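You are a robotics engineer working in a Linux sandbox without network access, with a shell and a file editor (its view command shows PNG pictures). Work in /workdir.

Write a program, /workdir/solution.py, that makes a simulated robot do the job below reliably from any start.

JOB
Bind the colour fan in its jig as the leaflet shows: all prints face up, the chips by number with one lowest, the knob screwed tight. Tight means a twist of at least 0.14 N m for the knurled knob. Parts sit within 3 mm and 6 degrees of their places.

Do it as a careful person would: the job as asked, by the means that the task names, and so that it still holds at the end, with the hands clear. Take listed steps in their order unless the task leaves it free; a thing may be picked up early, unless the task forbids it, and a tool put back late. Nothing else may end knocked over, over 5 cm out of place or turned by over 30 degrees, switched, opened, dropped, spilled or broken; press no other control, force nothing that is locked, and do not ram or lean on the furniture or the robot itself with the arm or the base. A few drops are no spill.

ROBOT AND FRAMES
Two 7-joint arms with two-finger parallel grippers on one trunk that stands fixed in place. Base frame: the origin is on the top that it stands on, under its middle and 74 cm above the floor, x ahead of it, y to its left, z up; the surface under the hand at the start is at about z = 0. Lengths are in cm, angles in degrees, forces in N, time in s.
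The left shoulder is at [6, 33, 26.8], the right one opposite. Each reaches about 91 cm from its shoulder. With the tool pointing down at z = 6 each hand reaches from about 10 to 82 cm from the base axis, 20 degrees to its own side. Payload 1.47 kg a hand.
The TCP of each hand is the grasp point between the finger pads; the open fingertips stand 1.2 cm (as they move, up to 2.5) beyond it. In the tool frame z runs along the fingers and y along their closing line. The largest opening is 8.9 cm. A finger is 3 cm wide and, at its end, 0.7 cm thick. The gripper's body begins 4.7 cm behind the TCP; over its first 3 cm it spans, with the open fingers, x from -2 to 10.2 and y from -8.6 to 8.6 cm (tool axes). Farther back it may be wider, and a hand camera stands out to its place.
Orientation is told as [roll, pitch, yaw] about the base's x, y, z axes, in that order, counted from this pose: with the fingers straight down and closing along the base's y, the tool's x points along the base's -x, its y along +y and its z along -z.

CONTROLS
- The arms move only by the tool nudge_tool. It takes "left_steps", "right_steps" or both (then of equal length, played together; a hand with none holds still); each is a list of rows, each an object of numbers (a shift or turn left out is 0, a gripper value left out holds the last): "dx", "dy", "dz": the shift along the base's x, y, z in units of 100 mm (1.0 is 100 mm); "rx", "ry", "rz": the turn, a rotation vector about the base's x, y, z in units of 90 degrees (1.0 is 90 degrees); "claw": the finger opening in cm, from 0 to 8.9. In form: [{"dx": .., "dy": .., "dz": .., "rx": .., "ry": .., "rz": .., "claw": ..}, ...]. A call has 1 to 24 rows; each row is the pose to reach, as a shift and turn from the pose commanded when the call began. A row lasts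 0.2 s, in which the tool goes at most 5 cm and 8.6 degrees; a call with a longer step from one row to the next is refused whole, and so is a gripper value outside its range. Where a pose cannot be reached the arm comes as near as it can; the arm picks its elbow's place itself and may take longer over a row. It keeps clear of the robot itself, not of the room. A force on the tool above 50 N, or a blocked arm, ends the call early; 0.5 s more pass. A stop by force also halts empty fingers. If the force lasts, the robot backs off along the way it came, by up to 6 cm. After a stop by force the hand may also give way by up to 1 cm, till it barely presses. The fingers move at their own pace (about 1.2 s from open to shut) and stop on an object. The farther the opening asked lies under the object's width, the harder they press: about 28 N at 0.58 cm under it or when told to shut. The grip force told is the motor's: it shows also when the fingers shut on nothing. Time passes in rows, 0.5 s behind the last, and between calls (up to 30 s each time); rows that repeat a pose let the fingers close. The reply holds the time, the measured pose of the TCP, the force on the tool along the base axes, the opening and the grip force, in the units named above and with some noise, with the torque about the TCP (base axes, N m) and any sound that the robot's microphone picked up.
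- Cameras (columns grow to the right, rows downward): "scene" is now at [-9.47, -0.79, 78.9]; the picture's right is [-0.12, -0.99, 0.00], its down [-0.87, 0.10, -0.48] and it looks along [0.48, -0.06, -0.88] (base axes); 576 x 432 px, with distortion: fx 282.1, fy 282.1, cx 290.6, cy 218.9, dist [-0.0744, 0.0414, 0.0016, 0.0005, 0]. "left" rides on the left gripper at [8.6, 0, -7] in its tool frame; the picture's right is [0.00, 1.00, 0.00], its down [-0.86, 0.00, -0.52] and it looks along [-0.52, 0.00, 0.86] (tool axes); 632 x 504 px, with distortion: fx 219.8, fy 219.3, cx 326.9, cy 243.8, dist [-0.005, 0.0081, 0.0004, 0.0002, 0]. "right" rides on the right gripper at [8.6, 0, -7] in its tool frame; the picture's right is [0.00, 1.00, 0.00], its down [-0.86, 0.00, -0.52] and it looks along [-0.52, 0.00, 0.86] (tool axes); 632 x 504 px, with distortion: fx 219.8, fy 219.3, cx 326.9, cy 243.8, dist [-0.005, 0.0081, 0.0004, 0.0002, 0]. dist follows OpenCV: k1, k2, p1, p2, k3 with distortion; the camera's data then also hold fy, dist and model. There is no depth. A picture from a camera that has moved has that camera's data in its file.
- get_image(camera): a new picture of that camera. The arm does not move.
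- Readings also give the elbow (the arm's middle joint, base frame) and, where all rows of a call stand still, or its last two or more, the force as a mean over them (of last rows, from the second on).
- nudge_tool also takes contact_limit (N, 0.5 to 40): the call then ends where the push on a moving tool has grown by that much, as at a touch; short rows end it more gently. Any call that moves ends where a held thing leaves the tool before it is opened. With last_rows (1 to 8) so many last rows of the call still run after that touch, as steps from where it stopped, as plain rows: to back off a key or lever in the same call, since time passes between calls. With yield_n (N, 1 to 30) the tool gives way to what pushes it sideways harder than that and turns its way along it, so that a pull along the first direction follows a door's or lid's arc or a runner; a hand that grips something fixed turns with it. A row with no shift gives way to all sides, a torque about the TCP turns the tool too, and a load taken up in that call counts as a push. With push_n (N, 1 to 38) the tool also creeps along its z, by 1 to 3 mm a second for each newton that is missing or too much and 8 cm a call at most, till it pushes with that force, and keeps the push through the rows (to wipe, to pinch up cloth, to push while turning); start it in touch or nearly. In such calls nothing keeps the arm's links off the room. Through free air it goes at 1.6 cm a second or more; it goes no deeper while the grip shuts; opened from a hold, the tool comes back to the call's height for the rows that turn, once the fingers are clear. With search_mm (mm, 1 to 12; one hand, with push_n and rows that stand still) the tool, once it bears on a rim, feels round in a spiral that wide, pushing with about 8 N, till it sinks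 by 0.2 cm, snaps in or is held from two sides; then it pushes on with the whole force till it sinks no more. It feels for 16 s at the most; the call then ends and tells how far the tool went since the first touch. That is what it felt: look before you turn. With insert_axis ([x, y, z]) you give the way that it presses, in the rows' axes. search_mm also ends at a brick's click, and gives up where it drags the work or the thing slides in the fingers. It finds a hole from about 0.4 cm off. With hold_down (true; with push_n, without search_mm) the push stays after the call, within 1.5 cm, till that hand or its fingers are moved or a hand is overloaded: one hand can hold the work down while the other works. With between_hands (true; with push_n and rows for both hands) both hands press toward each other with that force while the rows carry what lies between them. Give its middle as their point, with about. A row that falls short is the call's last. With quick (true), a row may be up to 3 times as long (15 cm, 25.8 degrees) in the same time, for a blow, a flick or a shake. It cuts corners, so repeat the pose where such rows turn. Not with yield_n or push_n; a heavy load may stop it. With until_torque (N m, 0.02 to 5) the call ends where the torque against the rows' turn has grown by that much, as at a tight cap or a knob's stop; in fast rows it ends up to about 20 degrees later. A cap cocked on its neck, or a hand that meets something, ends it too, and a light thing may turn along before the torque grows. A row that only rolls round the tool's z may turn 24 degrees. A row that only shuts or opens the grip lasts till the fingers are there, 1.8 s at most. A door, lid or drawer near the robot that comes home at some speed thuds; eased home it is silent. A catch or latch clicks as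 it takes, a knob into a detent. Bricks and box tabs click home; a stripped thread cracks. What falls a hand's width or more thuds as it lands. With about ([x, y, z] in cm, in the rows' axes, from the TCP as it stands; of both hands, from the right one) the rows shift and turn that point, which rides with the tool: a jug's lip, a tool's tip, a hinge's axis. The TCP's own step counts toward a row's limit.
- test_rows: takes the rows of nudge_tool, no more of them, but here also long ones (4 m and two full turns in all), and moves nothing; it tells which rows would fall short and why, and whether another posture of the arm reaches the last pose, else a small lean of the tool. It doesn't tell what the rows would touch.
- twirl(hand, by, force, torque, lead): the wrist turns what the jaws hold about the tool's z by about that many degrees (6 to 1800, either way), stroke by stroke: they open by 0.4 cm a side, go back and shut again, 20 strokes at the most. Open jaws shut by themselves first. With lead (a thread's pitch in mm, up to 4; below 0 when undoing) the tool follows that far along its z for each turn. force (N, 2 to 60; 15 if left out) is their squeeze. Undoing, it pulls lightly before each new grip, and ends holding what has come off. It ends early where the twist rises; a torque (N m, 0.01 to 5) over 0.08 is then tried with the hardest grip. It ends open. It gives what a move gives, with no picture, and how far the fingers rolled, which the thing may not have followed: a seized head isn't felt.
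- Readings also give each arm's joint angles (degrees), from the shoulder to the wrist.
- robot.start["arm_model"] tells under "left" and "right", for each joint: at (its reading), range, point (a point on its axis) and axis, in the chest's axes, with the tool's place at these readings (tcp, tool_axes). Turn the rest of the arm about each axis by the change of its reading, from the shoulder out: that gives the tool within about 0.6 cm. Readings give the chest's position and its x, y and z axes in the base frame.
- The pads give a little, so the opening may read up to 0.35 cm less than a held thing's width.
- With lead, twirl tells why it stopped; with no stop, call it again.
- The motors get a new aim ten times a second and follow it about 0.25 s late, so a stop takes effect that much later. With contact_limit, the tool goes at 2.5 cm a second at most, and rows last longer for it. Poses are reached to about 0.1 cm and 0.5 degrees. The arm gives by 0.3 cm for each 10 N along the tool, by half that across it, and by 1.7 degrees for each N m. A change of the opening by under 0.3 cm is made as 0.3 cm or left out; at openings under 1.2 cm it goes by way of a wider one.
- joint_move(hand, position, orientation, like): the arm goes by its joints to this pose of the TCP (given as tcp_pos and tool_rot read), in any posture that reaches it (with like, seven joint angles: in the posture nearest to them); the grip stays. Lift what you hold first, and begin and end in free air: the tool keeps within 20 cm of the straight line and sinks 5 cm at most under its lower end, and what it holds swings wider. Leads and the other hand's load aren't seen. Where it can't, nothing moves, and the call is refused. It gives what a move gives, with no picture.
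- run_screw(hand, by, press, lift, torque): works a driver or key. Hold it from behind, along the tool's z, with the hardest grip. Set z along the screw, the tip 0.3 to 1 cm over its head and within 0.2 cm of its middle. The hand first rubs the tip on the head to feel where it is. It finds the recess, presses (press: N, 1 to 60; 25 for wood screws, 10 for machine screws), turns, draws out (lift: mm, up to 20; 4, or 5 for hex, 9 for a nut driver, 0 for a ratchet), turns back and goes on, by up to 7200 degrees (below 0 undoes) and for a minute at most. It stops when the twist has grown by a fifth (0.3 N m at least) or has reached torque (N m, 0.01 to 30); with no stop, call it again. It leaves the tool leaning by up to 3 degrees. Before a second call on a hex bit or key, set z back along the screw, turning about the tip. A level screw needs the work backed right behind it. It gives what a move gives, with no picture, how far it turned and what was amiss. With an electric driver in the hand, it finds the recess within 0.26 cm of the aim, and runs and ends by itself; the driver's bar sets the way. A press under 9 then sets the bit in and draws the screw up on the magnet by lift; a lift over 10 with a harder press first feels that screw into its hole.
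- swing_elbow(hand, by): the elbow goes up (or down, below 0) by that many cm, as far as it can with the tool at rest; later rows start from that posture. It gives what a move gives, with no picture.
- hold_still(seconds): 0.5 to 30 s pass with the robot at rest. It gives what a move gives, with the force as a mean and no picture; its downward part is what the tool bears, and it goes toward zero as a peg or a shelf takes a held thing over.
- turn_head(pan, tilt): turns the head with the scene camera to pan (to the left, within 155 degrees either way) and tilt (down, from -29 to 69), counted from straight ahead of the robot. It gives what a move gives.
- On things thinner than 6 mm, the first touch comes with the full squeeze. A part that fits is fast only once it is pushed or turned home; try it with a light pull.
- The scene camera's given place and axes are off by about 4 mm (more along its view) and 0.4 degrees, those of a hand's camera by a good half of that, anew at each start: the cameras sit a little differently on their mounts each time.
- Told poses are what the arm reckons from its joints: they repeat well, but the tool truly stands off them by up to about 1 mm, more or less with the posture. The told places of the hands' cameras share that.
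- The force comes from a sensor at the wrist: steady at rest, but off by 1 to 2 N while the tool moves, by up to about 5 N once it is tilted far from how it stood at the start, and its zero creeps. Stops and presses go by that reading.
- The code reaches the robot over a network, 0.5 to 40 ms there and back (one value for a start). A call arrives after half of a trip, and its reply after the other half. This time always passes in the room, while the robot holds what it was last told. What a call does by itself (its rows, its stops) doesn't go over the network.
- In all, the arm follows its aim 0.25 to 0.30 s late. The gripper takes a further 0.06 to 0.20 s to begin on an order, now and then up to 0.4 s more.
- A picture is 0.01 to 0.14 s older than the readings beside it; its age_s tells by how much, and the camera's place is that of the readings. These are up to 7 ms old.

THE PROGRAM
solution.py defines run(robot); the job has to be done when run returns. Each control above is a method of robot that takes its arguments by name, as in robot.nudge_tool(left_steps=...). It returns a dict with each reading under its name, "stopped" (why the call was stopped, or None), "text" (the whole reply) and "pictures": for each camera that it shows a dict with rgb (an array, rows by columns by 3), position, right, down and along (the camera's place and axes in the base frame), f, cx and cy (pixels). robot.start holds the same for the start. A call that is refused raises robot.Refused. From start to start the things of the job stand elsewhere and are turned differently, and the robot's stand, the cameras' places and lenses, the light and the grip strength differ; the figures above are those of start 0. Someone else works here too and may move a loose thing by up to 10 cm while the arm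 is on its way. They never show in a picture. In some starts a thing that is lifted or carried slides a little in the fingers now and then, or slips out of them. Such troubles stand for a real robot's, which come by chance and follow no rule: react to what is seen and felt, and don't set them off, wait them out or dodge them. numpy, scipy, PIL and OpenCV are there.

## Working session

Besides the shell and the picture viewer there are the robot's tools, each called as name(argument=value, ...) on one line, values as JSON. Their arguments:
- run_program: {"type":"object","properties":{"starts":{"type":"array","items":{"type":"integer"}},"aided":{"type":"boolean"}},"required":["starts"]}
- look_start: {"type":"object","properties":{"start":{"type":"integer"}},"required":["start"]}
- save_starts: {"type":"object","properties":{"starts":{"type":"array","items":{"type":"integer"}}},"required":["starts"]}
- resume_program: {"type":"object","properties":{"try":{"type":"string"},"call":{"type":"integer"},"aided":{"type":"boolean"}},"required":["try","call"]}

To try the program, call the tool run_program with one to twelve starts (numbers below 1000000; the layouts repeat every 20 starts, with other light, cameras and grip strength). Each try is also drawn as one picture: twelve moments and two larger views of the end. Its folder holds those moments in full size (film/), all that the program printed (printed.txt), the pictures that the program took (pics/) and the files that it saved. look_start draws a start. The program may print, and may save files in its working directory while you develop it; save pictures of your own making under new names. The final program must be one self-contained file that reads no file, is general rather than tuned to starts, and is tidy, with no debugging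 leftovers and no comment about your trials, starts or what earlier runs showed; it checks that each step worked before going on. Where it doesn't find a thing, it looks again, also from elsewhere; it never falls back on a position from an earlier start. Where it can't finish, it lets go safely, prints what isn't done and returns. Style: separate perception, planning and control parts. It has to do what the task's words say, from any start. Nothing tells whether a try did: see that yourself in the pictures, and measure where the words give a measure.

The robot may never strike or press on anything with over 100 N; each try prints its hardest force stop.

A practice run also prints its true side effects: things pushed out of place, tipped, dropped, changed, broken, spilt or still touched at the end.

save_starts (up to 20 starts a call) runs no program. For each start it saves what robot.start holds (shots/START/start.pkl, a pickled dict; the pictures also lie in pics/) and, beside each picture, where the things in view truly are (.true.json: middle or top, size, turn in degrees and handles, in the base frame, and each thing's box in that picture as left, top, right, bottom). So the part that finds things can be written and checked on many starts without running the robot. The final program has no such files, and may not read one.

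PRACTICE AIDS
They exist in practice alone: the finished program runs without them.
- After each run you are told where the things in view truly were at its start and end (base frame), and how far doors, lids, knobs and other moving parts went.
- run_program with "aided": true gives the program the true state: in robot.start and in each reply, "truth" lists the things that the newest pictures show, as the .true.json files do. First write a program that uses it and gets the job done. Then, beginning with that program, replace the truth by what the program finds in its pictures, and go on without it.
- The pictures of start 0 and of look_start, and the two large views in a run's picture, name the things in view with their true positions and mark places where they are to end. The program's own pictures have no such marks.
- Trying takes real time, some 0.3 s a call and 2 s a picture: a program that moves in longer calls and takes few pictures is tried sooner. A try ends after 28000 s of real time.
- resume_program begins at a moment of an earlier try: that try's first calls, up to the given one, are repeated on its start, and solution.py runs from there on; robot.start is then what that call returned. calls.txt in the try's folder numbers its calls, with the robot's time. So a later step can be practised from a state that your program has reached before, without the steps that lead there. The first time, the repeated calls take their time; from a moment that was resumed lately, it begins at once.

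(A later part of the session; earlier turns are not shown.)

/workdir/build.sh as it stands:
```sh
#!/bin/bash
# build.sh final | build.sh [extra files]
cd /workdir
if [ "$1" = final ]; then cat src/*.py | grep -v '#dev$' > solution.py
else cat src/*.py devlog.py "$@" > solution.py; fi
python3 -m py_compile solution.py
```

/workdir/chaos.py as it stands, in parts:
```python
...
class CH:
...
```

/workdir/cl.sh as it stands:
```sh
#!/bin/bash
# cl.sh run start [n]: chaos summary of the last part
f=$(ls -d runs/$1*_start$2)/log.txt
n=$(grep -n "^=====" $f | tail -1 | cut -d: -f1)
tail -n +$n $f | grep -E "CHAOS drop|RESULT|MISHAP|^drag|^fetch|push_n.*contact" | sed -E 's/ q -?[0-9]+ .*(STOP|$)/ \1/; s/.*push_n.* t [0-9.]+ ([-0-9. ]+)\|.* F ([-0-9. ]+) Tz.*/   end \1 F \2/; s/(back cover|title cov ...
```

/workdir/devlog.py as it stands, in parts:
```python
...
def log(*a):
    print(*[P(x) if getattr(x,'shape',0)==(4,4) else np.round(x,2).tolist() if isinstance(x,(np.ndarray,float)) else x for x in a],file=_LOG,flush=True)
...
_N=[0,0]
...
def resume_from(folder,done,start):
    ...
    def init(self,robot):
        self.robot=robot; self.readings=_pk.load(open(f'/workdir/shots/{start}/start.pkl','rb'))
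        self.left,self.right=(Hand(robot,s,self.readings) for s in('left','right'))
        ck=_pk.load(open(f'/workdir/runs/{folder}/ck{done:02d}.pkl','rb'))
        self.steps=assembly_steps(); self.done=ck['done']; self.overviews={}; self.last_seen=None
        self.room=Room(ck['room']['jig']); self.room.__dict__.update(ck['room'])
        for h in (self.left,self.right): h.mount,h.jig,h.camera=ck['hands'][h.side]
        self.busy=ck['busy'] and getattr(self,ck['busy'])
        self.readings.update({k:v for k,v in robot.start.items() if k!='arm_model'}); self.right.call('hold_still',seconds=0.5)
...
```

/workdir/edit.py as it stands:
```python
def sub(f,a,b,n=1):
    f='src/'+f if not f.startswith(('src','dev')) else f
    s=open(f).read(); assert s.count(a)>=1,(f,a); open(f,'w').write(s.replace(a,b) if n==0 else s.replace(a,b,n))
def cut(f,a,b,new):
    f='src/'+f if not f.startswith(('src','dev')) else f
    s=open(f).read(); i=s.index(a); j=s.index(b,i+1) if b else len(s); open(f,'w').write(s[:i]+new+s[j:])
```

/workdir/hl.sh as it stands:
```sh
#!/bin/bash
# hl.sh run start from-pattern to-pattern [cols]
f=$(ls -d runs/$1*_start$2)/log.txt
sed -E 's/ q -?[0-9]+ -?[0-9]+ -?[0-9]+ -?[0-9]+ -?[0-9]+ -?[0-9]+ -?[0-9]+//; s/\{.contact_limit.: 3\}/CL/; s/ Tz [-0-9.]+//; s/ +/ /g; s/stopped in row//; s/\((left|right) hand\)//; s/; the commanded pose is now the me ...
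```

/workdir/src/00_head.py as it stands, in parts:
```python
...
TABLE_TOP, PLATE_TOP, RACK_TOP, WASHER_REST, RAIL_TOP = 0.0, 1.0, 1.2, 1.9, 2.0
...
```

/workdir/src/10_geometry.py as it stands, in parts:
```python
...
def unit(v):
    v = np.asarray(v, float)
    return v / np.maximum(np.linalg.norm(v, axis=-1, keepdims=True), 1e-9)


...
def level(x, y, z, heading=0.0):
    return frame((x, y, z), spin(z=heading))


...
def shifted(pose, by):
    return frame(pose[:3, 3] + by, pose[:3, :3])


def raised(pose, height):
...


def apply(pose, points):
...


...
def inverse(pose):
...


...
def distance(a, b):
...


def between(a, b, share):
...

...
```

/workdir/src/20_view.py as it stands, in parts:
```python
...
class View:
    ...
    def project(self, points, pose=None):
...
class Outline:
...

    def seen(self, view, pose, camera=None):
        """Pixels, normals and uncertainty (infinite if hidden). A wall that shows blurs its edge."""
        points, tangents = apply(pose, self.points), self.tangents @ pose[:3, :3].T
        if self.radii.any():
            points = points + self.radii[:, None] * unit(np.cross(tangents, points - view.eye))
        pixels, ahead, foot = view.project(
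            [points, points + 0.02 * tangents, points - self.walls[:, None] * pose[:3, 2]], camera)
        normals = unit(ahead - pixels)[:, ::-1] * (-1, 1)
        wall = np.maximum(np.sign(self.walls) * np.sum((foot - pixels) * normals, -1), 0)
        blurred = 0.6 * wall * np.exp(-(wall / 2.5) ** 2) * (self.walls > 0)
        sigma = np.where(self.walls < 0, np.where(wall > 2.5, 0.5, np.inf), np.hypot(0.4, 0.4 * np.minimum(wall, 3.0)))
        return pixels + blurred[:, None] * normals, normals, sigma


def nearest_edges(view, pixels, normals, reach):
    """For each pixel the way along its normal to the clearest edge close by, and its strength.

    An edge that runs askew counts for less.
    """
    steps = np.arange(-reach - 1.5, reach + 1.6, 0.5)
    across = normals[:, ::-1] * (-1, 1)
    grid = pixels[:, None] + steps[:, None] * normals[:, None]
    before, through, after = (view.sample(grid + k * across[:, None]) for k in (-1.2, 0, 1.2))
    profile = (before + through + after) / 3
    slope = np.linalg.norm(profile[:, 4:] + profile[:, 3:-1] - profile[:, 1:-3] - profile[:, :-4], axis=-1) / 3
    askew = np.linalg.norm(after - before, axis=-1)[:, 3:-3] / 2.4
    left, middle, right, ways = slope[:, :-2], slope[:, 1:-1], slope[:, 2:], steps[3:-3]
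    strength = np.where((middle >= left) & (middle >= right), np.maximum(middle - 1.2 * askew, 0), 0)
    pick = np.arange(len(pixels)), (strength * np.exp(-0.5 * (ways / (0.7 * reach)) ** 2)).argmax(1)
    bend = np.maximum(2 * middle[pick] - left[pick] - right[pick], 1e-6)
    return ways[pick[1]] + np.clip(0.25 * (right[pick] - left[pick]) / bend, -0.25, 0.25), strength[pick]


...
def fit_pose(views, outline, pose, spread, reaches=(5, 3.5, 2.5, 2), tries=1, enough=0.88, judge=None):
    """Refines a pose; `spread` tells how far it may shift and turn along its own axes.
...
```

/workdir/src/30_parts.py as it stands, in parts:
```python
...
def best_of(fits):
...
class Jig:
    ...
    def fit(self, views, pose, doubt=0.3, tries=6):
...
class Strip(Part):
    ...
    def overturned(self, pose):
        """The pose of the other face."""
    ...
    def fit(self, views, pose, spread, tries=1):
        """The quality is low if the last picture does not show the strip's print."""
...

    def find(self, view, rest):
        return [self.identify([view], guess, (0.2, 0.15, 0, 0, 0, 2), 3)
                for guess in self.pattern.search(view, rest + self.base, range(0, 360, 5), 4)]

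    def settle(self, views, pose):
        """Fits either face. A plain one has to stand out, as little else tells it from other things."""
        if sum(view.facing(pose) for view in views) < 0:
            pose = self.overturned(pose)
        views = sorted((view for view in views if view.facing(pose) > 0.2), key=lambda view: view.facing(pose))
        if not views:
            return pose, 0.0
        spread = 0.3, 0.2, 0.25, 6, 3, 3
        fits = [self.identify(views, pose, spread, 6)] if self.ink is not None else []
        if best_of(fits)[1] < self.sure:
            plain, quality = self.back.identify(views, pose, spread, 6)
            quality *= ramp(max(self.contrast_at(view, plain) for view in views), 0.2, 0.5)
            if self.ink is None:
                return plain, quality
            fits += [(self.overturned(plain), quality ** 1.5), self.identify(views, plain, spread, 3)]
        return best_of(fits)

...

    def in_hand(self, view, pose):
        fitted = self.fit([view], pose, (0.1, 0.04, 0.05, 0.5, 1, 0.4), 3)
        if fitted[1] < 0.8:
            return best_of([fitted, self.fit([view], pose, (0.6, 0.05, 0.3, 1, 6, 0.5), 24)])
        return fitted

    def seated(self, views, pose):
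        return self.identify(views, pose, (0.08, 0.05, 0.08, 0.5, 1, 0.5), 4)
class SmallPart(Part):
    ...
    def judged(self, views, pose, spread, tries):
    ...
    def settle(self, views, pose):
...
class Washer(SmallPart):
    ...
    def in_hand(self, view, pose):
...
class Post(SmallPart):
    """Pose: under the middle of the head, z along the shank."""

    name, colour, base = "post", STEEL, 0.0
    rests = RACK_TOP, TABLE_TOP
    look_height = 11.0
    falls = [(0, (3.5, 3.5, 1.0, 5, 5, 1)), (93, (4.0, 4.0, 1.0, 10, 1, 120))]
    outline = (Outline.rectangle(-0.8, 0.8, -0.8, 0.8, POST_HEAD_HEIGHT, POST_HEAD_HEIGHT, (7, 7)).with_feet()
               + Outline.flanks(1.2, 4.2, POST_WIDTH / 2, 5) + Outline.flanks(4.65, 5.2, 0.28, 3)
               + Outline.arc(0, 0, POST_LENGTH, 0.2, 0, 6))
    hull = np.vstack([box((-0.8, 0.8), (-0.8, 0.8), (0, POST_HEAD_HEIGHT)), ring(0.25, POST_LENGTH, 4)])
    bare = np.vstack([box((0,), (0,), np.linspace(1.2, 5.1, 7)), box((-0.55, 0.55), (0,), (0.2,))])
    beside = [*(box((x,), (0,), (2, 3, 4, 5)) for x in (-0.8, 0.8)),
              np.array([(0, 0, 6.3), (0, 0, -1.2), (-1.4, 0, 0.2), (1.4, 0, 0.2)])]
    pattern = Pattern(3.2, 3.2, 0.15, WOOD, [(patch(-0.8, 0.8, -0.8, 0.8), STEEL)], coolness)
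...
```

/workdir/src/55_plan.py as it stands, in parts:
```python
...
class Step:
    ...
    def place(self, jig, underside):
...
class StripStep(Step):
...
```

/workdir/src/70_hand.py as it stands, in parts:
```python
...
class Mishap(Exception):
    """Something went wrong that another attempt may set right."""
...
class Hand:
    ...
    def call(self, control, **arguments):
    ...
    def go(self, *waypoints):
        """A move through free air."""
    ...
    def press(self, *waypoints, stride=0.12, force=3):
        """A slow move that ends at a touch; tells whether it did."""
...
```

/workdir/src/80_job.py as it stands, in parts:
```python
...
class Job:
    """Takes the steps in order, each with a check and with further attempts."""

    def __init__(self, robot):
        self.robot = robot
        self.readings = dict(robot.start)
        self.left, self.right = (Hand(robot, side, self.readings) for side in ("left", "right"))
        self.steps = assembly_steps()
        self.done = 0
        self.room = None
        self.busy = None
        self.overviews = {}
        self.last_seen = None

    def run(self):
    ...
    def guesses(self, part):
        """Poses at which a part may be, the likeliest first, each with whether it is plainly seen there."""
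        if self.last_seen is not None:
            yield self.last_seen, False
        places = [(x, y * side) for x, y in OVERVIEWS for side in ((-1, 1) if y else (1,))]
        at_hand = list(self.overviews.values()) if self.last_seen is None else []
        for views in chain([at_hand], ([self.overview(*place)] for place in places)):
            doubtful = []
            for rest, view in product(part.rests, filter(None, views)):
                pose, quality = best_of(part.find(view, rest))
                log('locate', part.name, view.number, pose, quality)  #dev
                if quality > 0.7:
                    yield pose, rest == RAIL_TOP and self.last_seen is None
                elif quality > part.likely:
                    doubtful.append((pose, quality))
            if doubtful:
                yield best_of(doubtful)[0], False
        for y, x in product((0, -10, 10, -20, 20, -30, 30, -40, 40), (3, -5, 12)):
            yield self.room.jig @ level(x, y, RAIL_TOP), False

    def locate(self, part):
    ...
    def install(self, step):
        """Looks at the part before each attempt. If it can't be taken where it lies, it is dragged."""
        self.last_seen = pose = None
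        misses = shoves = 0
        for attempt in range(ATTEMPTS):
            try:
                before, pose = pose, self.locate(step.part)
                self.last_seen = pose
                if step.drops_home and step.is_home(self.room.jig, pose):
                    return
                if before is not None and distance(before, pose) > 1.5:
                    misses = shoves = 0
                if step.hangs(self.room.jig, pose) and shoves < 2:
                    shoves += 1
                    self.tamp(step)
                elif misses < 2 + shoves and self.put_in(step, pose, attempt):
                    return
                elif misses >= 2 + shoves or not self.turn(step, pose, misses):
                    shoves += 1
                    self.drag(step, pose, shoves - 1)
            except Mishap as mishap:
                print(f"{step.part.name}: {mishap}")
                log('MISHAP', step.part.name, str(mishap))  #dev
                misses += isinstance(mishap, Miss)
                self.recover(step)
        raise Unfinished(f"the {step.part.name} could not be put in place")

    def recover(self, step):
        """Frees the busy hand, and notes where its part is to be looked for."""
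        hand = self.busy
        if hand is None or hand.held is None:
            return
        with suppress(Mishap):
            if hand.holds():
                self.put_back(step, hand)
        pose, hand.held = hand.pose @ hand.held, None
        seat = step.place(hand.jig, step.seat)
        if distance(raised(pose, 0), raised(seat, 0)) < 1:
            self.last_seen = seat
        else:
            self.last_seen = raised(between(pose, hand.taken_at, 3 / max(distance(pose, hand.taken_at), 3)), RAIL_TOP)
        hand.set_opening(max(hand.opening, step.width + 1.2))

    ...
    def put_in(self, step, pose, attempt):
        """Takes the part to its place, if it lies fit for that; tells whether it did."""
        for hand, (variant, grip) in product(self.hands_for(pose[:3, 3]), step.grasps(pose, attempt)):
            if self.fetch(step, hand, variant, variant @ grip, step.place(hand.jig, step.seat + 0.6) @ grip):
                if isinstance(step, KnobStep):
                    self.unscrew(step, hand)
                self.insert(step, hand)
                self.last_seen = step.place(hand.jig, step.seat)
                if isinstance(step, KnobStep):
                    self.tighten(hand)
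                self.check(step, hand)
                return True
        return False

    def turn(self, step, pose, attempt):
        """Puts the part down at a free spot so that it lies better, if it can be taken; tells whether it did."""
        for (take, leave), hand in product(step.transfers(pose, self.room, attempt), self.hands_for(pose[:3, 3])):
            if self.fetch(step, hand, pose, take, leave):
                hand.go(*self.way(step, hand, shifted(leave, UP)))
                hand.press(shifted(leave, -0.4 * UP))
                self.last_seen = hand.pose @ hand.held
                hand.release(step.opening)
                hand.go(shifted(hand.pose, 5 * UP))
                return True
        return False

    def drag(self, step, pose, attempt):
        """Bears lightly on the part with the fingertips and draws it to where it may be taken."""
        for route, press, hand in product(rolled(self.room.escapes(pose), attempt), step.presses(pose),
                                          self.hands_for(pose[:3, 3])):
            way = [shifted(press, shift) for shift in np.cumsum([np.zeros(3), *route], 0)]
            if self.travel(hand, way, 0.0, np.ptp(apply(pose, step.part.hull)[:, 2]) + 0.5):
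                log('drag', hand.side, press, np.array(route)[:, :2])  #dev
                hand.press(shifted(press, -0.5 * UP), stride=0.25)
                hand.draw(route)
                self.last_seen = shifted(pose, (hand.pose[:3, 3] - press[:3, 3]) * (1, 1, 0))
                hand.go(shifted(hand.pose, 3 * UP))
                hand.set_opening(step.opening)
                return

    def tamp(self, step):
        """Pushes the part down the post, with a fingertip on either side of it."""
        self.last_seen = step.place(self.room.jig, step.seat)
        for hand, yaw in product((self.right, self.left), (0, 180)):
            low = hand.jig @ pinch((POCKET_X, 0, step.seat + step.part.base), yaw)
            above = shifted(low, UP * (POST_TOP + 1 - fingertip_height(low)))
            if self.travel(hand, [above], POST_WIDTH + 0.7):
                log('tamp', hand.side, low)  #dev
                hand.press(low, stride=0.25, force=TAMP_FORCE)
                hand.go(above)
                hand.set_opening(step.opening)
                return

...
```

View /workdir/a.png

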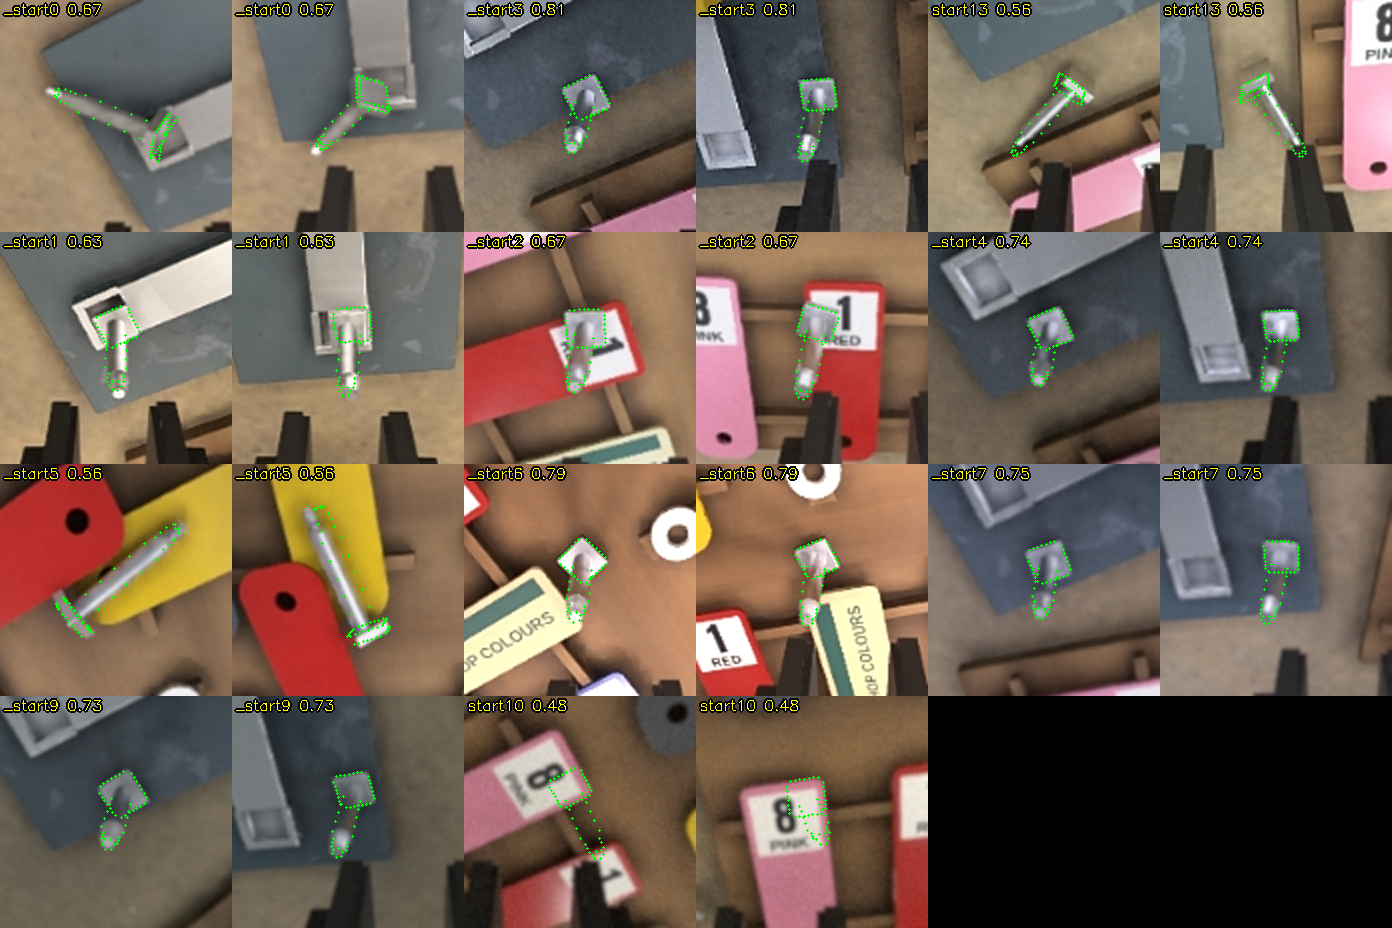

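```bash
cd /workdir; python3 - <<'E'
from edit import *
cut('20_view.py','    def seen(self, view, pose, camera=None):','def nearest_edges','''    def seen(self, view, pose, camera=None):
        """Pixels, normals and uncertainty (infinite if hidden). A wall that shows blurs its near edge."""
        points, tangents = apply(pose, self.points), self.tangents @ pose[:3, :3].T
        sight = unit(points - view.eye)
        if self.radii.any():
            points = points + self.radii[:, None] * unit(np.cross(tangents, sight))
        pixels, ahead, foot = view.project(
            [points, points + 0.02 * tangents, points - self.walls[:, None] * pose[:3, 2]], camera)
        normals = unit(ahead - pixels)[:, ::-1] * (-1, 1)
        wall = np.maximum(np.sign(self.walls) * np.sum((foot - pixels) * normals, -1), 0)
        far = self.walls * (sight @ pose[:3, 2]) > 0
        blurred = 0.6 * wall * np.exp(-(wall / 2.5) ** 2) * np.sign(self.walls) * ~far
        sigma = np.where(far, np.where(wall > 2.5, 0.5, np.inf), np.hypot(0.4, 0.4 * np.minimum(wall, 3.0)))
        sigma[(np.abs(np.sum(tangents * sight, -1)) > 0.9) & (self.radii == 0)] = np.inf
        return pixels + blurred[:, None] * normals, normals, sigma


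''')
sub('30_parts.py','''    def find(self, view, rest):
        fits = [self.fit([view], raised(guess, rest)''','''    def settle(self, views, pose):
        """The head may be turned any way about the shank."""
        pose = best_of(self.fit(views, pose @ level(0, 0, 0, turn), (0.2, 0.2, 0.3, 4, 4, 8), 3)
                       for turn in (0, 22, 45, 67))[0]
        return self.judged(views, pose, (0.15, 0.15, 0.25, 3, 3, 8), 8)

    def find(self, view, rest):
        fits = [self.fit([view], raised(guess, rest)''')
E
python3 t46.py; cat t45.py | head -40
```

```text
024_start0 (26.68 -6.07 1.50 | 0.0 0.0 0.4) -> (26.81 -5.47 2.82 | 127.8 -63.8 -164.0) 0.68 tilt 106 [0.49 0.35 0.52] 10.0s
024_start3 (30.07 -3.63 2.00 | -0.1 0.0 -0.2) -> (28.88 -0.92 1.02 | 0.1 0.3 88.5) 0.82 tilt 0 [0.2  0.28 0.3 ] 8.2s
024_start13 (29.27 1.77 2.00 | 0.3 -0.2 0.6) -> (27.87 1.49 0.92 | 97.0 0.9 -66.9) 0.78 tilt 97 [0.68 0.36 0.32] 10.7s
029_start1 (21.64 4.01 1.50 | 0.0 0.0 0.3) -> (21.82 3.71 2.07 | -0.7 0.0 1.4) 0.69 tilt 1 [0.39 0.45 0.38] 8.3s
029_start2 (27.98 -29.15 2.00 | 0.1 0.0 -27.0) -> (27.41 -26.53 2.35 | -0.3 0.3 66.4) 0.70 tilt 0 [0.39 0.43 0.33] 10.6s
029_start4 (29.11 -11.88 2.00 | -0.1 0.0 -1.6) -> (28.00 -9.23 1.02 | 0.4 0.5 -2.9) 0.75 tilt 1 [0.4  0.26 0.08] 8.7s
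029_start5 (36.65 -23.82 2.00 | 0.0 0.0 0.4) -> (37.88 -20.86 2.79 | 94.3 -35.9 100.8) 0.62 tilt 93 [0.81 0.69 0.44] 10.5s
029_start6 (31.06 -27.75 2.00 | -0.1 0.2 20.4) -> (30.46 -26.08 1.26 | 0.2 -0.0 20.2) 0.79 tilt 0 [0.2  0.35 0.25] 11.3s
029_start7 (27.15 -2.81 2.00 | 0.0 0.2 -4.1) -> (26.98 0.09 1.06 | -0.3 0.2 83.8) 0.74 tilt 0 [0.28 0.36 0.34] 9.3s
029_start9 (28.72 -13.15 2.00 | 0.1 -0.3 7.3) -> (27.88 -10.32 1.09 | 0.1 0.4 6.0) 0.73 tilt 0 [0.13 0.33 0.34] 10.0s
029_start10 (25.17 -13.57 2.00 | -0.2 -0.1 -12.8) -> (26.09 -14.84 1.77 | 1.3 3.1 5.6) 0.49 tilt 3 [0.03 0.24 0.77] 9.2s
from dev import *
from t44 import pp
import re
def cases():
  for f in sorted(glob.glob('runs/02[0-9]*/log.txt')):
    L=open(f).read().split('\n'); run=f.split('/')[1]
    if '========= post' not in L: continue
    i=L.index('========= post')
    conf=grip=None
    for k in range(i+1,len(L)):
        l=L[k]
        if l.startswith('====='): break
        if l.startswith('confirm'): conf=pp(l[l.index('->'):]); grip=None
        m=re.match(r'  #\d+ \w nudge  t [\d.]+ (\S+) (\S+) (\S+) \| (\S+) (\S+) (\S+) F.* gap (\S+) (\S+)',l)
        if m and conf is not None and grip is None and float(m[7])<1 and float(m[8])>5:
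            a=list(map(float,m.groups())); grip=frame(a[:3],Rotation.from_euler('xyz',a[3:6],degrees=True).as_matrix()@TOOL_DOWN)
        if l.startswith('gauge') and conf is not None and grip is not None:
            n=int(L[k-1].split(' v')[1][:3]); held=inverse(grip)@conf; held[1,3]=0
            ins=[]
            for l2 in L[k+1:]:
                if l2.startswith(('check','MISHAP')): break
                if l2.startswith('insert'): ins.append(l2)
            yield run,n,held,l,len(ins); conf=None
if __name__=='__main__':
  post=Post()
  for run,n,held,l,ni in cases():
    v=rv(run,n); pose=v.tool@held
    a,qa=post.in_hand(v,pose)
    b,qb=fit_pose([v],post.outline,pose,(0.08,0.03,0.03,0.5,1.0,2),(2,2,1.5),1)
    print(run,n,ni,'now',P(inverse(pose)@a),'%.2f'%qa,' first',P(inverse(pose)@b),'%.2f'%qb)
```

```bash
cd /workdir; python3 t45.py | cut -c1-150
```

```text
020_start12 16 1 now (-0.14 0.01 0.01 | -0.0 -0.2 1.2) 0.95  first (-0.13 0.02 0.01 | -0.0 -0.2 1.2) 0.95
020_start14 16 1 now (-0.02 -0.03 0.00 | 0.2 0.1 -0.2) 0.95  first (-0.02 -0.03 0.00 | 0.2 0.1 -0.3) 0.95
020_start15 16 1 now (-0.07 -0.00 0.00 | 0.0 -0.5 -0.4) 0.95  first (-0.06 -0.00 0.01 | 0.0 -0.4 -0.4) 0.95
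020_start16 16 6 now (0.06 0.02 -0.00 | -0.0 0.0 1.0) 0.80  first (0.05 0.02 -0.01 | -0.0 0.0 1.0) 0.85
020_start18 16 1 now (0.11 -0.04 -0.00 | 0.2 -0.8 -0.6) 0.91  first (0.10 -0.04 -0.00 | 0.2 -0.7 -0.6) 0.91
020_start19 16 1 now (0.00 -0.02 0.00 | 0.0 -0.2 -1.2) 0.94  first (0.00 -0.02 0.00 | 0.1 -0.2 -1.2) 0.94
024_start2 23 4 now (-0.01 0.01 -0.00 | 0.3 0.4 1.9) 0.76  first (-0.01 0.01 -0.00 | 0.3 0.3 1.9) 0.67
025_start1 19 2 now (0.00 0.00 -0.00 | 0.1 0.0 -0.1) 0.76  first (0.00 0.00 -0.00 | 0.0 0.0 -0.1) 0.76
025_start11 19 2 now (0.09 -0.01 0.01 | 0.2 -3.8 -0.4) 0.90  first (0.05 -0.01 0.00 | -0.0 -0.4 -0.5) 0.57
025_start12 19 1 now (-0.11 0.03 0.00 | -0.1 0.1 0.6) 0.95  first (-0.10 0.03 0.01 | -0.1 0.1 0.6) 0.95
025_start15 19 1 now (-0.07 -0.01 0.01 | 0.0 -0.9 -1.1) 0.95  first (-0.07 -0.01 0.01 | 0.0 -0.8 -1.1) 0.95
025_start17 19 12 now (0.04 -0.03 -0.00 | 0.0 0.1 -1.7) 0.70  first (0.04 -0.03 -0.01 | 0.0 0.1 -1.7) 0.70
025_start17 35 1 now (0.04 -0.02 -0.00 | 0.4 0.2 -0.0) 0.90  first (0.04 -0.02 -0.01 | 0.4 0.2 -0.0) 0.90
025_start19 19 1 now (0.00 -0.00 0.00 | -0.0 -0.2 -0.6) 0.85  first (0.00 -0.00 0.00 | -0.0 -0.2 -0.6) 0.85
025_start3 19 1 now (0.08 -0.03 -0.00 | 0.1 0.0 -0.7) 0.95  first (0.07 -0.02 -0.00 | 0.1 0.1 -0.7) 0.95
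025_start7 19 1 now (0.02 0.02 0.00 | -0.1 -0.6 -0.5) 0.71  first (0.02 0.02 0.00 | -0.2 -0.5 -0.5) 0.71
026_start0 19 1 now (0.04 0.01 -0.00 | 0.1 0.0 0.2) 0.95  first (0.04 0.01 -0.01 | -0.0 0.2 0.1) 0.70
026_start14 19 2 now (0.05 -0.02 0.00 | 0.1 -0.5 -0.6) 0.76  first (0.05 -0.02 0.00 | 0.1 -0.4 -0.6) 0.81
026_start16 19 5 now (-0.37 0.00 0.01 | -0.1 0.4 -0.7) 0.65  first (0.03 0.02 -0.01 | -0.0 0.2 0.0) 0.55
026_start2 19 6 now (0.22 -0.02 -0.02 | 0.3 1.1 -0.4) 0.96  first (-0.09 -0.01 0.01 | 0.0 -0.1 -0.3) 0.68
026_start5 19 1 now (-0.04 0.01 0.00 | -0.0 -0.1 -0.2) 0.94  first (-0.04 0.01 0.00 | -0.0 -0.1 -0.2) 0.94
026_start8 19 1 now (-0.05 -0.00 0.01 | 0.0 -0.6 0.1) 0.95  first (-0.05 -0.00 0.01 | 0.0 -0.5 0.1) 0.95
027_start0 19 12 now (-0.33 0.00 0.01 | -0.0 -0.4 -0.4) 0.59  first (0.04 0.02 -0.00 | -0.1 0.0 0.0) 0.55
027_start0 35 6 now (-0.01 0.02 -0.00 | -0.1 -0.1 0.9) 0.94  first (-0.00 0.02 -0.00 | -0.1 -0.0 0.9) 0.76
027_start14 19 2 now (0.06 -0.02 -0.00 | 0.0 0.1 -0.7) 0.78  first (0.05 -0.02 -0.01 | 0.0 0.1 -0.7) 0.78
027_start16 19 4 now (0.05 0.02 -0.01 | -0.1 0.1 0.3) 0.95  first (0.04 0.02 -0.01 | -0.1 0.1 0.3) 0.95
027_start2 19 1 now (0.04 -0.02 -0.00 | 0.0 0.1 -1.0) 0.95  first (0.04 -0.02 -0.00 | 0.0 0.1 -1.0) 0.95
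027_start5 19 1 now (-0.03 0.01 -0.00 | -0.0 -0.4 -0.3) 0.94  first (-0.03 0.01 0.00 | -0.0 -0.2 -0.3) 0.94
027_start8 19 1 now (-0.04 0.01 0.01 | -0.0 -0.9 -0.7) 0.89  first (-0.04 0.01 0.01 | 0.0 -0.8 -0.7) 0.89
```

```bash
cd /workdir; for r in 020_start16 024_start2 025_start17 026_start16 026_start2 027_start0 027_start16; do echo "$r: $(awk '/=== post/{on=1} /=== back/{exit} on' runs/$r/log.txt | grep -E '^(insert|gauge|MISHAP)' | sed -E 's/insert underside ([0-9.]+) short [-0-9.]+ \(([-0-9.]+) ([-0-9.]+) [-0-9.]+ \| [-0-9.]+ ([-0-9.]+) ([-0-9.]+)\)/[\2 \3 z\1]/; s/gauge \(([-0-9.]+) ([-0-9.]+) [-0-9.]+ \| [-0-9.]+ ([-0-9.]+) ([-0-9.]+)\) (.*)/g\1,\3,q\5/' | tr '\n' ' ')"; done | cut -c1-900
```

```text
020_start16: g-0.01,-0.5,q1.0 [0.06 0.02 z2.01] g0.01,0.2,q0.85 [-0.08 -0.02 z1.98] g0.03,0.4,q1.0 [0.13 0.03 z2.02] g-0.04,0.2,q0.81 [-0.10 -0.04 z2.0] g0.03,0.1,q0.84 [-0.02 0.09 z1.98] g-0.04,-0.0,q0.85 [-0.02 -0.03 z1.59] 
024_start2: MISHAP post CHAOS g-0.05,0.4,q0.9 [0.01 0.07 z2.02] g0.02,0.3,q0.85 [-0.02 0.06 z2.04] g-0.01,-0.1,q0.85 [0.10 0.02 z2.01] g-0.01,-0.2,q0.9 [-0.01 -0.00 z1.53] 
025_start17: g0.31,1.4,q0.78 [0.03 0.05 z2.33] g-0.04,0.4,q0.87 [-0.04 -0.03 z2.34] g-0.01,-0.1,q0.91 [0.09 0.04 z2.32] g0.02,0.2,q0.91 [-0.10 0.06 z2.33] g-0.04,4.5,q0.91 [-0.02 0.10 z2.4] g-0.04,0.0,q0.96 [-0.02 -0.16 z2.4] g0.01,0.0,q0.83 [0.11 0.10 z2.4] g-0.01,-0.1,q0.96 [-0.14 -0.08 z2.41] g0.03,-0.0,q0.83 [0.14 -0.08 z2.39] g-0.03,0.3,q0.88 [-0.13 0.10 z2.39] g0.01,0.2,q0.92 [0.23 -0.03 z2.33] g-0.01,-0.2,q0.92 [-0.24 -0.02 z2.4] MISHAP post it does not go down in its place g-0.06,0.1,q0.9 [-0.03 -0.06 z1.5] 
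026_start16: g-0.03,-0.1,q0.58 [0.05 0.05 z2.01] g-0.35,-0.6,q0.59 [-0.04 0.01 z2.04] g-0.03,-0.1,q0.65 [0.12 -0.05 z2.05] g0.38,0.7,q0.75 [-0.09 -0.02 z2.01] g0.01,0.1,q0.57 [-0.02 0.07 z1.53] 
026_start2: g0.19,1.3,q0.91 [0.07 -0.01 z1.77] g-0.01,-0.1,q0.91 [0.06 -0.06 z2.25] g-0.13,-1.7,q0.91 [0.08 0.05 z2.0] g-0.03,-0.2,q0.91 [-0.15 0.02 z1.99] g-0.01,0.1,q0.91 [0.08 0.12 z2.0] g0.01,-0.3,q0.91 [-0.01 -0.09 z1.5] 
027_start0: g-0.34,-0.7,q0.65 [0.05 -0.02 z2.0] g-0.03,-0.1,q0.65 [-0.00 0.07 z2.02] g0.00,-0.0,q0.62 [0.09 0.04 z1.99] g0.02,0.0,q0.59 [-0.10 0.09 z2.01] g-0.01,-0.0,q0.62 [0.06 0.17 z2.01] g-0.03,0.5,q0.71 [0.00 -0.12 z2.02] g0.02,-0.0,q0.59 [0.08 0.07 z1.98] g-0.02,-0.0,q0.59 [-0.09 -0.08 z2.0] g0.02,-0.4,q0.65 [0.10 -0.06 z2.02] g0.00,-0.0,q0.65 [-0.05 0.16 z2.01] g0.01,-0.0,q0.62 [0.23 0.03 z2.02] g-0.02,-0.1,q0.62 [-0.20 0.04 z2.02] MISHAP post it does not go down in its place g-0.05,-0.1,q0.78 [0.04 0.05 z1.97] g0.02,0.0,q0.89 [-0.05 0.01 z1.97] g0.03,-2.2,q0.84 [0.13 0.00 z2.05] g0.02,-0.0,q0.84 [-0.09 0.06 z1.96] g-0.01,-2.0,q0.85 [-0.02 0.11 z1.94] g0.01,-0.1,q0.9 [0.06 -0.04 z1.57] 
027_start16: g-0.02,0.1,q0.95 [0.08 0.02 z1.98] g0.05,0.2,q1.0 [0.08 -0.03 z1.97] g-0.01,0.2,q1.0 [0.07 -0.02 z1.97] g-0.04,0.1,q1.0 [-0.07 -0.02 z1.49] 
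```

```bash
cd /workdir; python3 - <<'E'
from edit import *
cut('30_parts.py','''    def in_hand(self, view, pose):
        """The two edges''',None,'''    def in_hand(self, view, pose):
        """The two edges of the head's wall lie close together, so the search keeps near each guess."""
        return fit_pose([view], self.outline, pose, (0.12, 0.03, 0.03, 0.5, 1.5, 2), (2, 2, 1.5), 8, enough=0.85,
                        judge=lambda fitted: 1 - 0.6 * distance(fitted, pose))


''')
sub('30_parts.py','''    rests = RACK_TOP, TABLE_TOP
    look_height = 11.0
''','''    rests = RACK_TOP, TABLE_TOP
    sure, look_height = 0.58, 11.0
''')
sub('80_job.py','''        for y, x in product((0, -10, 10, -20, 20, -30, 30, -40, 40), (3, -5, 12)):
            yield self.room.jig @ level(x, y, RAIL_TOP), False
''','''        grid = [self.room.jig @ level(x, y, RAIL_TOP) for x, y in product((3, -5, 12), range(-40, 41, 8))]
        centre = self.room.jig if self.last_seen is None else self.last_seen
        for pose in sorted(grid, key=lambda pose: distance(pose, centre)):
            yield pose, False
''')
E
python3 t45.py | cut -c1-80 | grep -E "026_start(16|2)|027_start0|025_start11"; ./cl.sh 027 8 14 150; grep -n "^=====" runs/027_start8/log.txt | tail -1; awk '/=== chip 9/{on=1} on' runs/027_start8/log.txt | grep -E "look|^inspect" | head -12 | cut -c1-140
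```

```text
025_start11 19 2 now (0.09 -0.01 0.01 | 0.2 -3.8 -0.4) 0.86  first (0.05 -0.01 0
026_start16 19 5 now (0.03 0.02 -0.00 | -0.1 0.2 -0.0) 0.62  first (0.03 0.02 -0
026_start2 19 6 now (0.22 -0.02 -0.02 | 0.3 1.1 -0.4) 0.83  first (-0.09 -0.01 0
027_start0 19 12 now (0.04 0.02 -0.00 | -0.1 0.0 0.0) 0.53  first (0.04 0.02 -0.
027_start0 35 6 now (-0.01 0.02 -0.00 | -0.1 -0.1 0.9) 0.93  first (-0.00 0.02 -
RESULT (-1.23 11.58 2.24 | 0 0 7.2) 0.83
fetch left (24.80 10.58 2.24 | 0 0 7.2) take (25.30 10.65 4.15 | 180 0 7.2) leave (26.29 -1.00 6.97 | 180 0 0)
CHAOS drop (-0.93 7.19 8.02 | -0.1 -0.1 4.2)
MISHAP CHAOS
RESULT (-0.98 7.29 1.28 | 36.3 0.5 3.2) 0.83
drag left (25.01 7.19 2.72 | 180 0 93.2) [[-0.0, 0], [12.98, 01], [0.0, -3.79]]
   end 31.52 7.13 3.97  F -0.2 1.2 1.0
   end 38.02 7.19 3.21  F 0.4 1.2 0.9
   end 38.07 3.38 2.41  F 0.2 2.7 3.8
RESULT (15.25 11.97 2.76 | 135.6 -1.4 -83.3) 0.21
MISHAP the right arm refused a move (it found no way there; nothing moved)
RESULT (11.67 13.51 -0.06 | 127.0 3.1 -85.1) 0.2
MISHAP the right arm refused a move (it found no way there; nothing moved)
RESULT (14.93 12.65 2.40 | 151.0 -0.3 -83.1) 0.14
1014:========= chip 9
  #766 look left v192 
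  #768 look left v193 
  #770 look left v194 
inspect chip 9 (24.71 11.13 2.24 | 0.0 0.0 2.6) -> (24.81 10.59 2.31 | -0.2 0.5 7.2) 0.83
  #773 look left v195 
  #783 look left v196 
  #785 look left v197 
  #787 look left v198 
inspect chip 9 (24.96 8.01 2.00 | -0.1 -0.1 5.5) -> (25.06 6.29 1.28 | 36.3 0.5 3.2) 0.83
  #801 look right v199 
  #803 look right v200 
  #805 look right v201 
```

```bash
cd /workdir; python3 - <<'E'
from edit import *
sub('80_job.py','''    """Takes the steps in order, each with a check and with further attempts."""
''','''    """Takes the steps in order, each with a check and with further attempts.

    `busy` is the hand that is not parked. `trail` lists where the part at hand was seen or let go.
    """
''')
sub('80_job.py','''        self.overviews = {}
        self.last_seen = None
''','''        self.overviews = {}
        self.trail = []
''')
sub('80_job.py','''        if self.last_seen is not None:
            yield self.last_seen, False
''','''        for pose in self.trail[:-4:-1]:
            yield pose, False
''')
sub('80_job.py','at_hand = list(self.overviews.values()) if self.last_seen is None else []','at_hand = [] if self.trail else list(self.overviews.values())')
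sub('80_job.py','rest == RAIL_TOP and self.last_seen is None','rest == RAIL_TOP and not self.trail')
sub('80_job.py','centre = self.room.jig if self.last_seen is None else self.last_seen','centre = self.trail[-1] if self.trail else self.room.jig')
sub('80_job.py','''        self.last_seen = pose = None
''','''        self.trail, pose = [], None
''')
sub('80_job.py','                self.last_seen = pose\n','                self.trail.append(pose)\n')
sub('80_job.py','''        if distance(raised(pose, 0), raised(seat, 0)) < 1:
            self.last_seen = seat
        else:
            self.last_seen = raised(between(pose, hand.taken_at, 3 / max(distance(pose, hand.taken_at), 3)), RAIL_TOP)
''','''        behind = between(pose, hand.taken_at, 3 / max(distance(pose, hand.taken_at), 3))
        self.trail.append(seat if distance(raised(pose, 0), raised(seat, 0)) < 1 else raised(behind, RAIL_TOP))
''')
sub('80_job.py','self.last_seen = step.place(hand.jig, step.seat)','self.trail.append(step.place(hand.jig, step.seat))')
sub('80_job.py','self.last_seen = hand.pose @ hand.held','self.trail.append(hand.pose @ hand.held)')
sub('80_job.py','self.last_seen = shifted(pose, (hand.pose[:3, 3] - press[:3, 3]) * (1, 1, 0))','self.trail.append(shifted(pose, (hand.pose[:3, 3] - press[:3, 3]) * (0.8, 0.8, 0)))')
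sub('80_job.py','self.last_seen = step.place(self.room.jig, step.seat)','self.trail.append(step.place(self.room.jig, step.seat))')
sub('devlog.py','self.last_seen=None','self.trail=[]')
E
grep -n last_seen src/*.py *.py | grep -v "^solution" | head; ./hl.sh 025 3 "=== knob" "" 200 | grep -v look | sed -n 1,40p
```

```text
========= knob
locate knob 6 (35.51 4.59 -1.29 | 66.5 -14.4 -12.6) 0.0
locate knob 7 (44.78 -33.50 1.61 | 160.3 84.6 60.7) 0.78
 #323 r nudge t 480.4 26.56 4.01 14.06 | -0.1 0.6 179.3 F -0.3 0.5 -0.1 gap 3.72 0.0 
 #324 r joint t 483.6 44.77 -33.61 13.98 | -0.1 0.2 -115.2 F 0.0 0.7 -0.1 gap 3.72 0.1 
 #325 r nudge t 484.7 44.79 -33.36 9.1 | -0.1 -0.3 -114.7 F -0.1 0.7 0.3 gap 3.72 0.1 
 #327 r nudge t 485.9 44.83 -33.39 14.04 | 0.0 -0.3 -114.8 F -0.2 0.5 -0.3 gap 3.72 0.1 
 #328 r joint t 489.4 44.81 -33.53 13.97 | -0.2 0.0 105.0 F -0.2 0.5 0.2 gap 3.72 0.1 
 #329 r nudge t 490.5 44.72 -33.46 9.14 | 0.1 0.0 105.1 F 0.0 0.5 0.2 gap 3.72 0.1 
 #331 r nudge t 491.7 44.74 -33.52 14.0 | 0.0 0.0 105.1 F -0.4 0.5 0.3 gap 3.72 0.1 
 #332 r joint t 493.8 44.77 -33.52 13.99 | 0.1 0.0 175.2 F 0.2 0.6 -0.2 gap 3.72 0.0 
 #333 r nudge t 495.0 44.8 -33.52 9.15 | 0.1 -0.1 175.1 F -0.1 0.3 0.4 gap 3.72 0.1 
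inspect knob (44.78 -33.50 1.61 | 160.3 84.6 60.7) -> (44.76 -33.70 1.21 | 122.1 88.8 23.1) 0.79
fetch right (44.76 -33.70 1.21 | 122.1 88.8 23.1) take (44.53 -35.15 2.91 | 180.0 12.0 -99.0) leave (43.36 5.08 2.99 | -180.0 -58.0 -90.2)
 #335 r nudge t 496.7 44.79 -33.51 9.17 | 0.1 0.0 174.6 F 0.0 0.6 0.2 gap 3.99 0.1 
 #336 r nudge t 497.8 44.8 -33.52 14.0 | 0.1 0.0 174.6 F -0.2 0.7 0.3 gap 3.99 0.1 
 #337 r joint t 500.1 44.57 -35.13 14.03 | 0.0 -11.9 80.9 F -0.2 0.3 0.1 gap 3.99 0.0 
 #338 r nudge t 501.2 44.48 -35.23 7.38 | 0.0 -11.9 81.0 F 0.1 0.5 0.4 gap 3.99 0.1 
confirm knob (44.76 -33.70 1.21 | 122.1 88.8 23.1) -> (44.73 -33.69 1.21 | 7.3 79.5 -95.2) 0.74
 #340 r nudge t 502.3 44.42 -35.08 5.56 | -0.1 -11.9 77.8 F 0.0 0.1 -0.1 gap 3.99 0.1 
 #341 r nudge CL t 505.8 44.46 -35.12 2.96 | -0.3 -12.3 77.3 F 0.0 0.4 0.1 gap 3.99 0.2 
 #342 r nudge t 507.9 44.46 -35.14 2.95 | 0.2 -12.6 77.2 F -0.3 0.3 0.3 gap 2.4 16.4 
 #343 r nudge t 512.4 43.33 5.01 4.01 | -0.4 58.3 89.6 F -0.5 0.6 -0.4 gap 2.4 16.2 
 #344 r nudge CL t 515.3 43.26 5.02 2.91 | 0.3 58.1 90.2 F -0.5 0.7 0.4 gap 2.4 17.0 STOP  12 : TOUCH 
 #345 r nudge t 516.7 43.26 5.02 2.9 | 0.3 58.0 90.2 F -0.5 0.8 0.0 gap 3.93 0.1 
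 #346 r nudge t 517.8 43.26 5.04 7.9 | 0.3 58.0 90.2 F -0.4 0.8 0.1 gap 3.93 0.0 
 #347 r nudge t 519.0 43.24 5.03 14.03 | 0.3 58.0 90.2 F -0.2 0.7 -0.1 gap 3.93 0.1 
 #348 r nudge t 520.9 37.24 5.03 24.01 | 0.3 58.0 90.2 F -0.1 0.4 0.0 gap 3.93 0.1 
 #349 r joint t 524.7 37.28 3.8 24.0 | 0.0 0.0 -115.2 F -0.1 0.8 0.2 gap 3.93 0.0 
 #350 r joint t 525.7 43.23 3.84 13.97 | -0.2 -0.2 -115.2 F -0.7 0.7 0.0 gap 3.93 0.0 
 #351 r nudge t 526.8 43.28 3.88 8.73 | 0.1 0.2 -114.7 F -0.7 0.8 0.2 gap 3.93 0.0 
 #353 r nudge t 528.0 43.29 3.85 14.01 | 0.1 0.2 -114.8 F -0.3 0.6 -0.2 gap 3.93 0.0 
 #354 r joint t 531.5 43.29 3.88 14.04 | -0.1 0.1 104.8 F 0.1 0.5 -0.1 gap 3.93 0.1 
 #355 r nudge t 532.6 43.23 3.81 8.67 | -0.1 0.1 104.9 F -0.6 0.5 0.2 gap 3.93 0.1 
 #357 r nudge t 533.9 43.24 3.8 14.03 | -0.1 0.1 104.9 F -0.1 0.4 0.2 gap 3.93 0.1 
 #358 r joint t 536.0 43.26 3.82 14.03 | -0.1 -0.1 174.9 F 0.0 0.4 0.1 gap 3.93 0.1 
 #359 r nudge t 537.1 43.28 3.85 8.7 | 0.0 -0.1 175.0 F -0.3 0.6 0.2 gap 3.93 0.0 
inspect knob (43.25 3.86 0.94 | 0.1 20.0 -88.8) -> (43.26 3.94 0.76 | -2.3 -2.0 -89.0) 0.83
fetch right (43.26 3.94 0.68 | 0.0 0.0 90.0) take (43.26 3.94 2.75 | 180.0 0.0 90.0) leave (26.65 4.03 9.23 | 180.0 0.0 -0.2)
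 #361 r nudge t 538.6 43.28 3.85 14.02 | -0.1 -0.1 175.0 F -0.3 0.7 0.1 gap 3.93 0.1 
```

```bash
cd /workdir; cat > cQ.py <<'E'
# flips, drops on the way down the post, repeated washer and knob drops; a strip that fails is skipped
CH.kinds=('washer','knob'); CH.flips={'chip 2','chip 9'}; CH.threads={'back cover','chip 1','chip 4','chip 7','chip 12'}; CH.flip=False; CH.again={'washer':1,'knob':1}; CH.near=0.75
ATTEMPTS=14
_turns0=StripStep.turns
StripStep.turns=lambda self,pose,room:_turns0(self,self.part.overturned(pose) if CH.flip and pose[2,2]>0 else pose,room)
_put0=Job.put_in
def _put(self,step,pose,attempt):
    n=step.part.name
    CH.flip=n in CH.flips and pose[2,2]>0
    if CH.flip: return False
    if n in CH.flips: CH.flips.discard(n); log('CHAOS flipped',n)
    if n in CH.dropped and CH.again.get(n): CH.again[n]-=1; CH.dropped.discard(n)
    return _put0(self,step,pose,attempt)
Job.put_in=_put
_lower0=Job.lower
def _lower(self,step,hand,start,height):
    n=step.part.name
    if n in CH.threads:
        CH.threads.discard(n); hand.go(start)
        z=start[2,3]-CH.rng.uniform(0,min(2.5,start[2,3]-height-0.5))
        hand.press(raised(start,z)); log('CHAOS drop',n,inverse(hand.jig)@hand.pose@hand.held)
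        side=hand.side; w=hand.opening
        hand.call('nudge_tool',**{side+'_steps':[{'claw':w+0.9},{}]})
        hand.call('nudge_tool',**{side+'_steps':[{'claw':max(w-0.5,0)},{}]})
        raise Mishap('THREAD')
    return _lower0(self,step,hand,start,height)
Job.lower=_lower
_guesses0=Job.guesses
def _guesses(self,part):
    t=_N[1]
    for g in _guesses0(self,part):
        if _N[1]-t>36: return
        yield g
Job.guesses=_guesses
_inst1=Job.install
def _inst(self,step):
    try: _inst1(self,step)
    except Unfinished as e:
        print('FAILED',e); log('FAILED',str(e))
        if isinstance(step,PostStep): raise
        self.recover(step); step.seat-=step.part.base if isinstance(step,StripStep) else 0
        if isinstance(step,StripStep):
            for s in self.steps[self.done+1:]: s.seat-=step.part.base
Job.install=_inst
E
./build.sh chaos.py cQ.py
```

```text
(no output)
```

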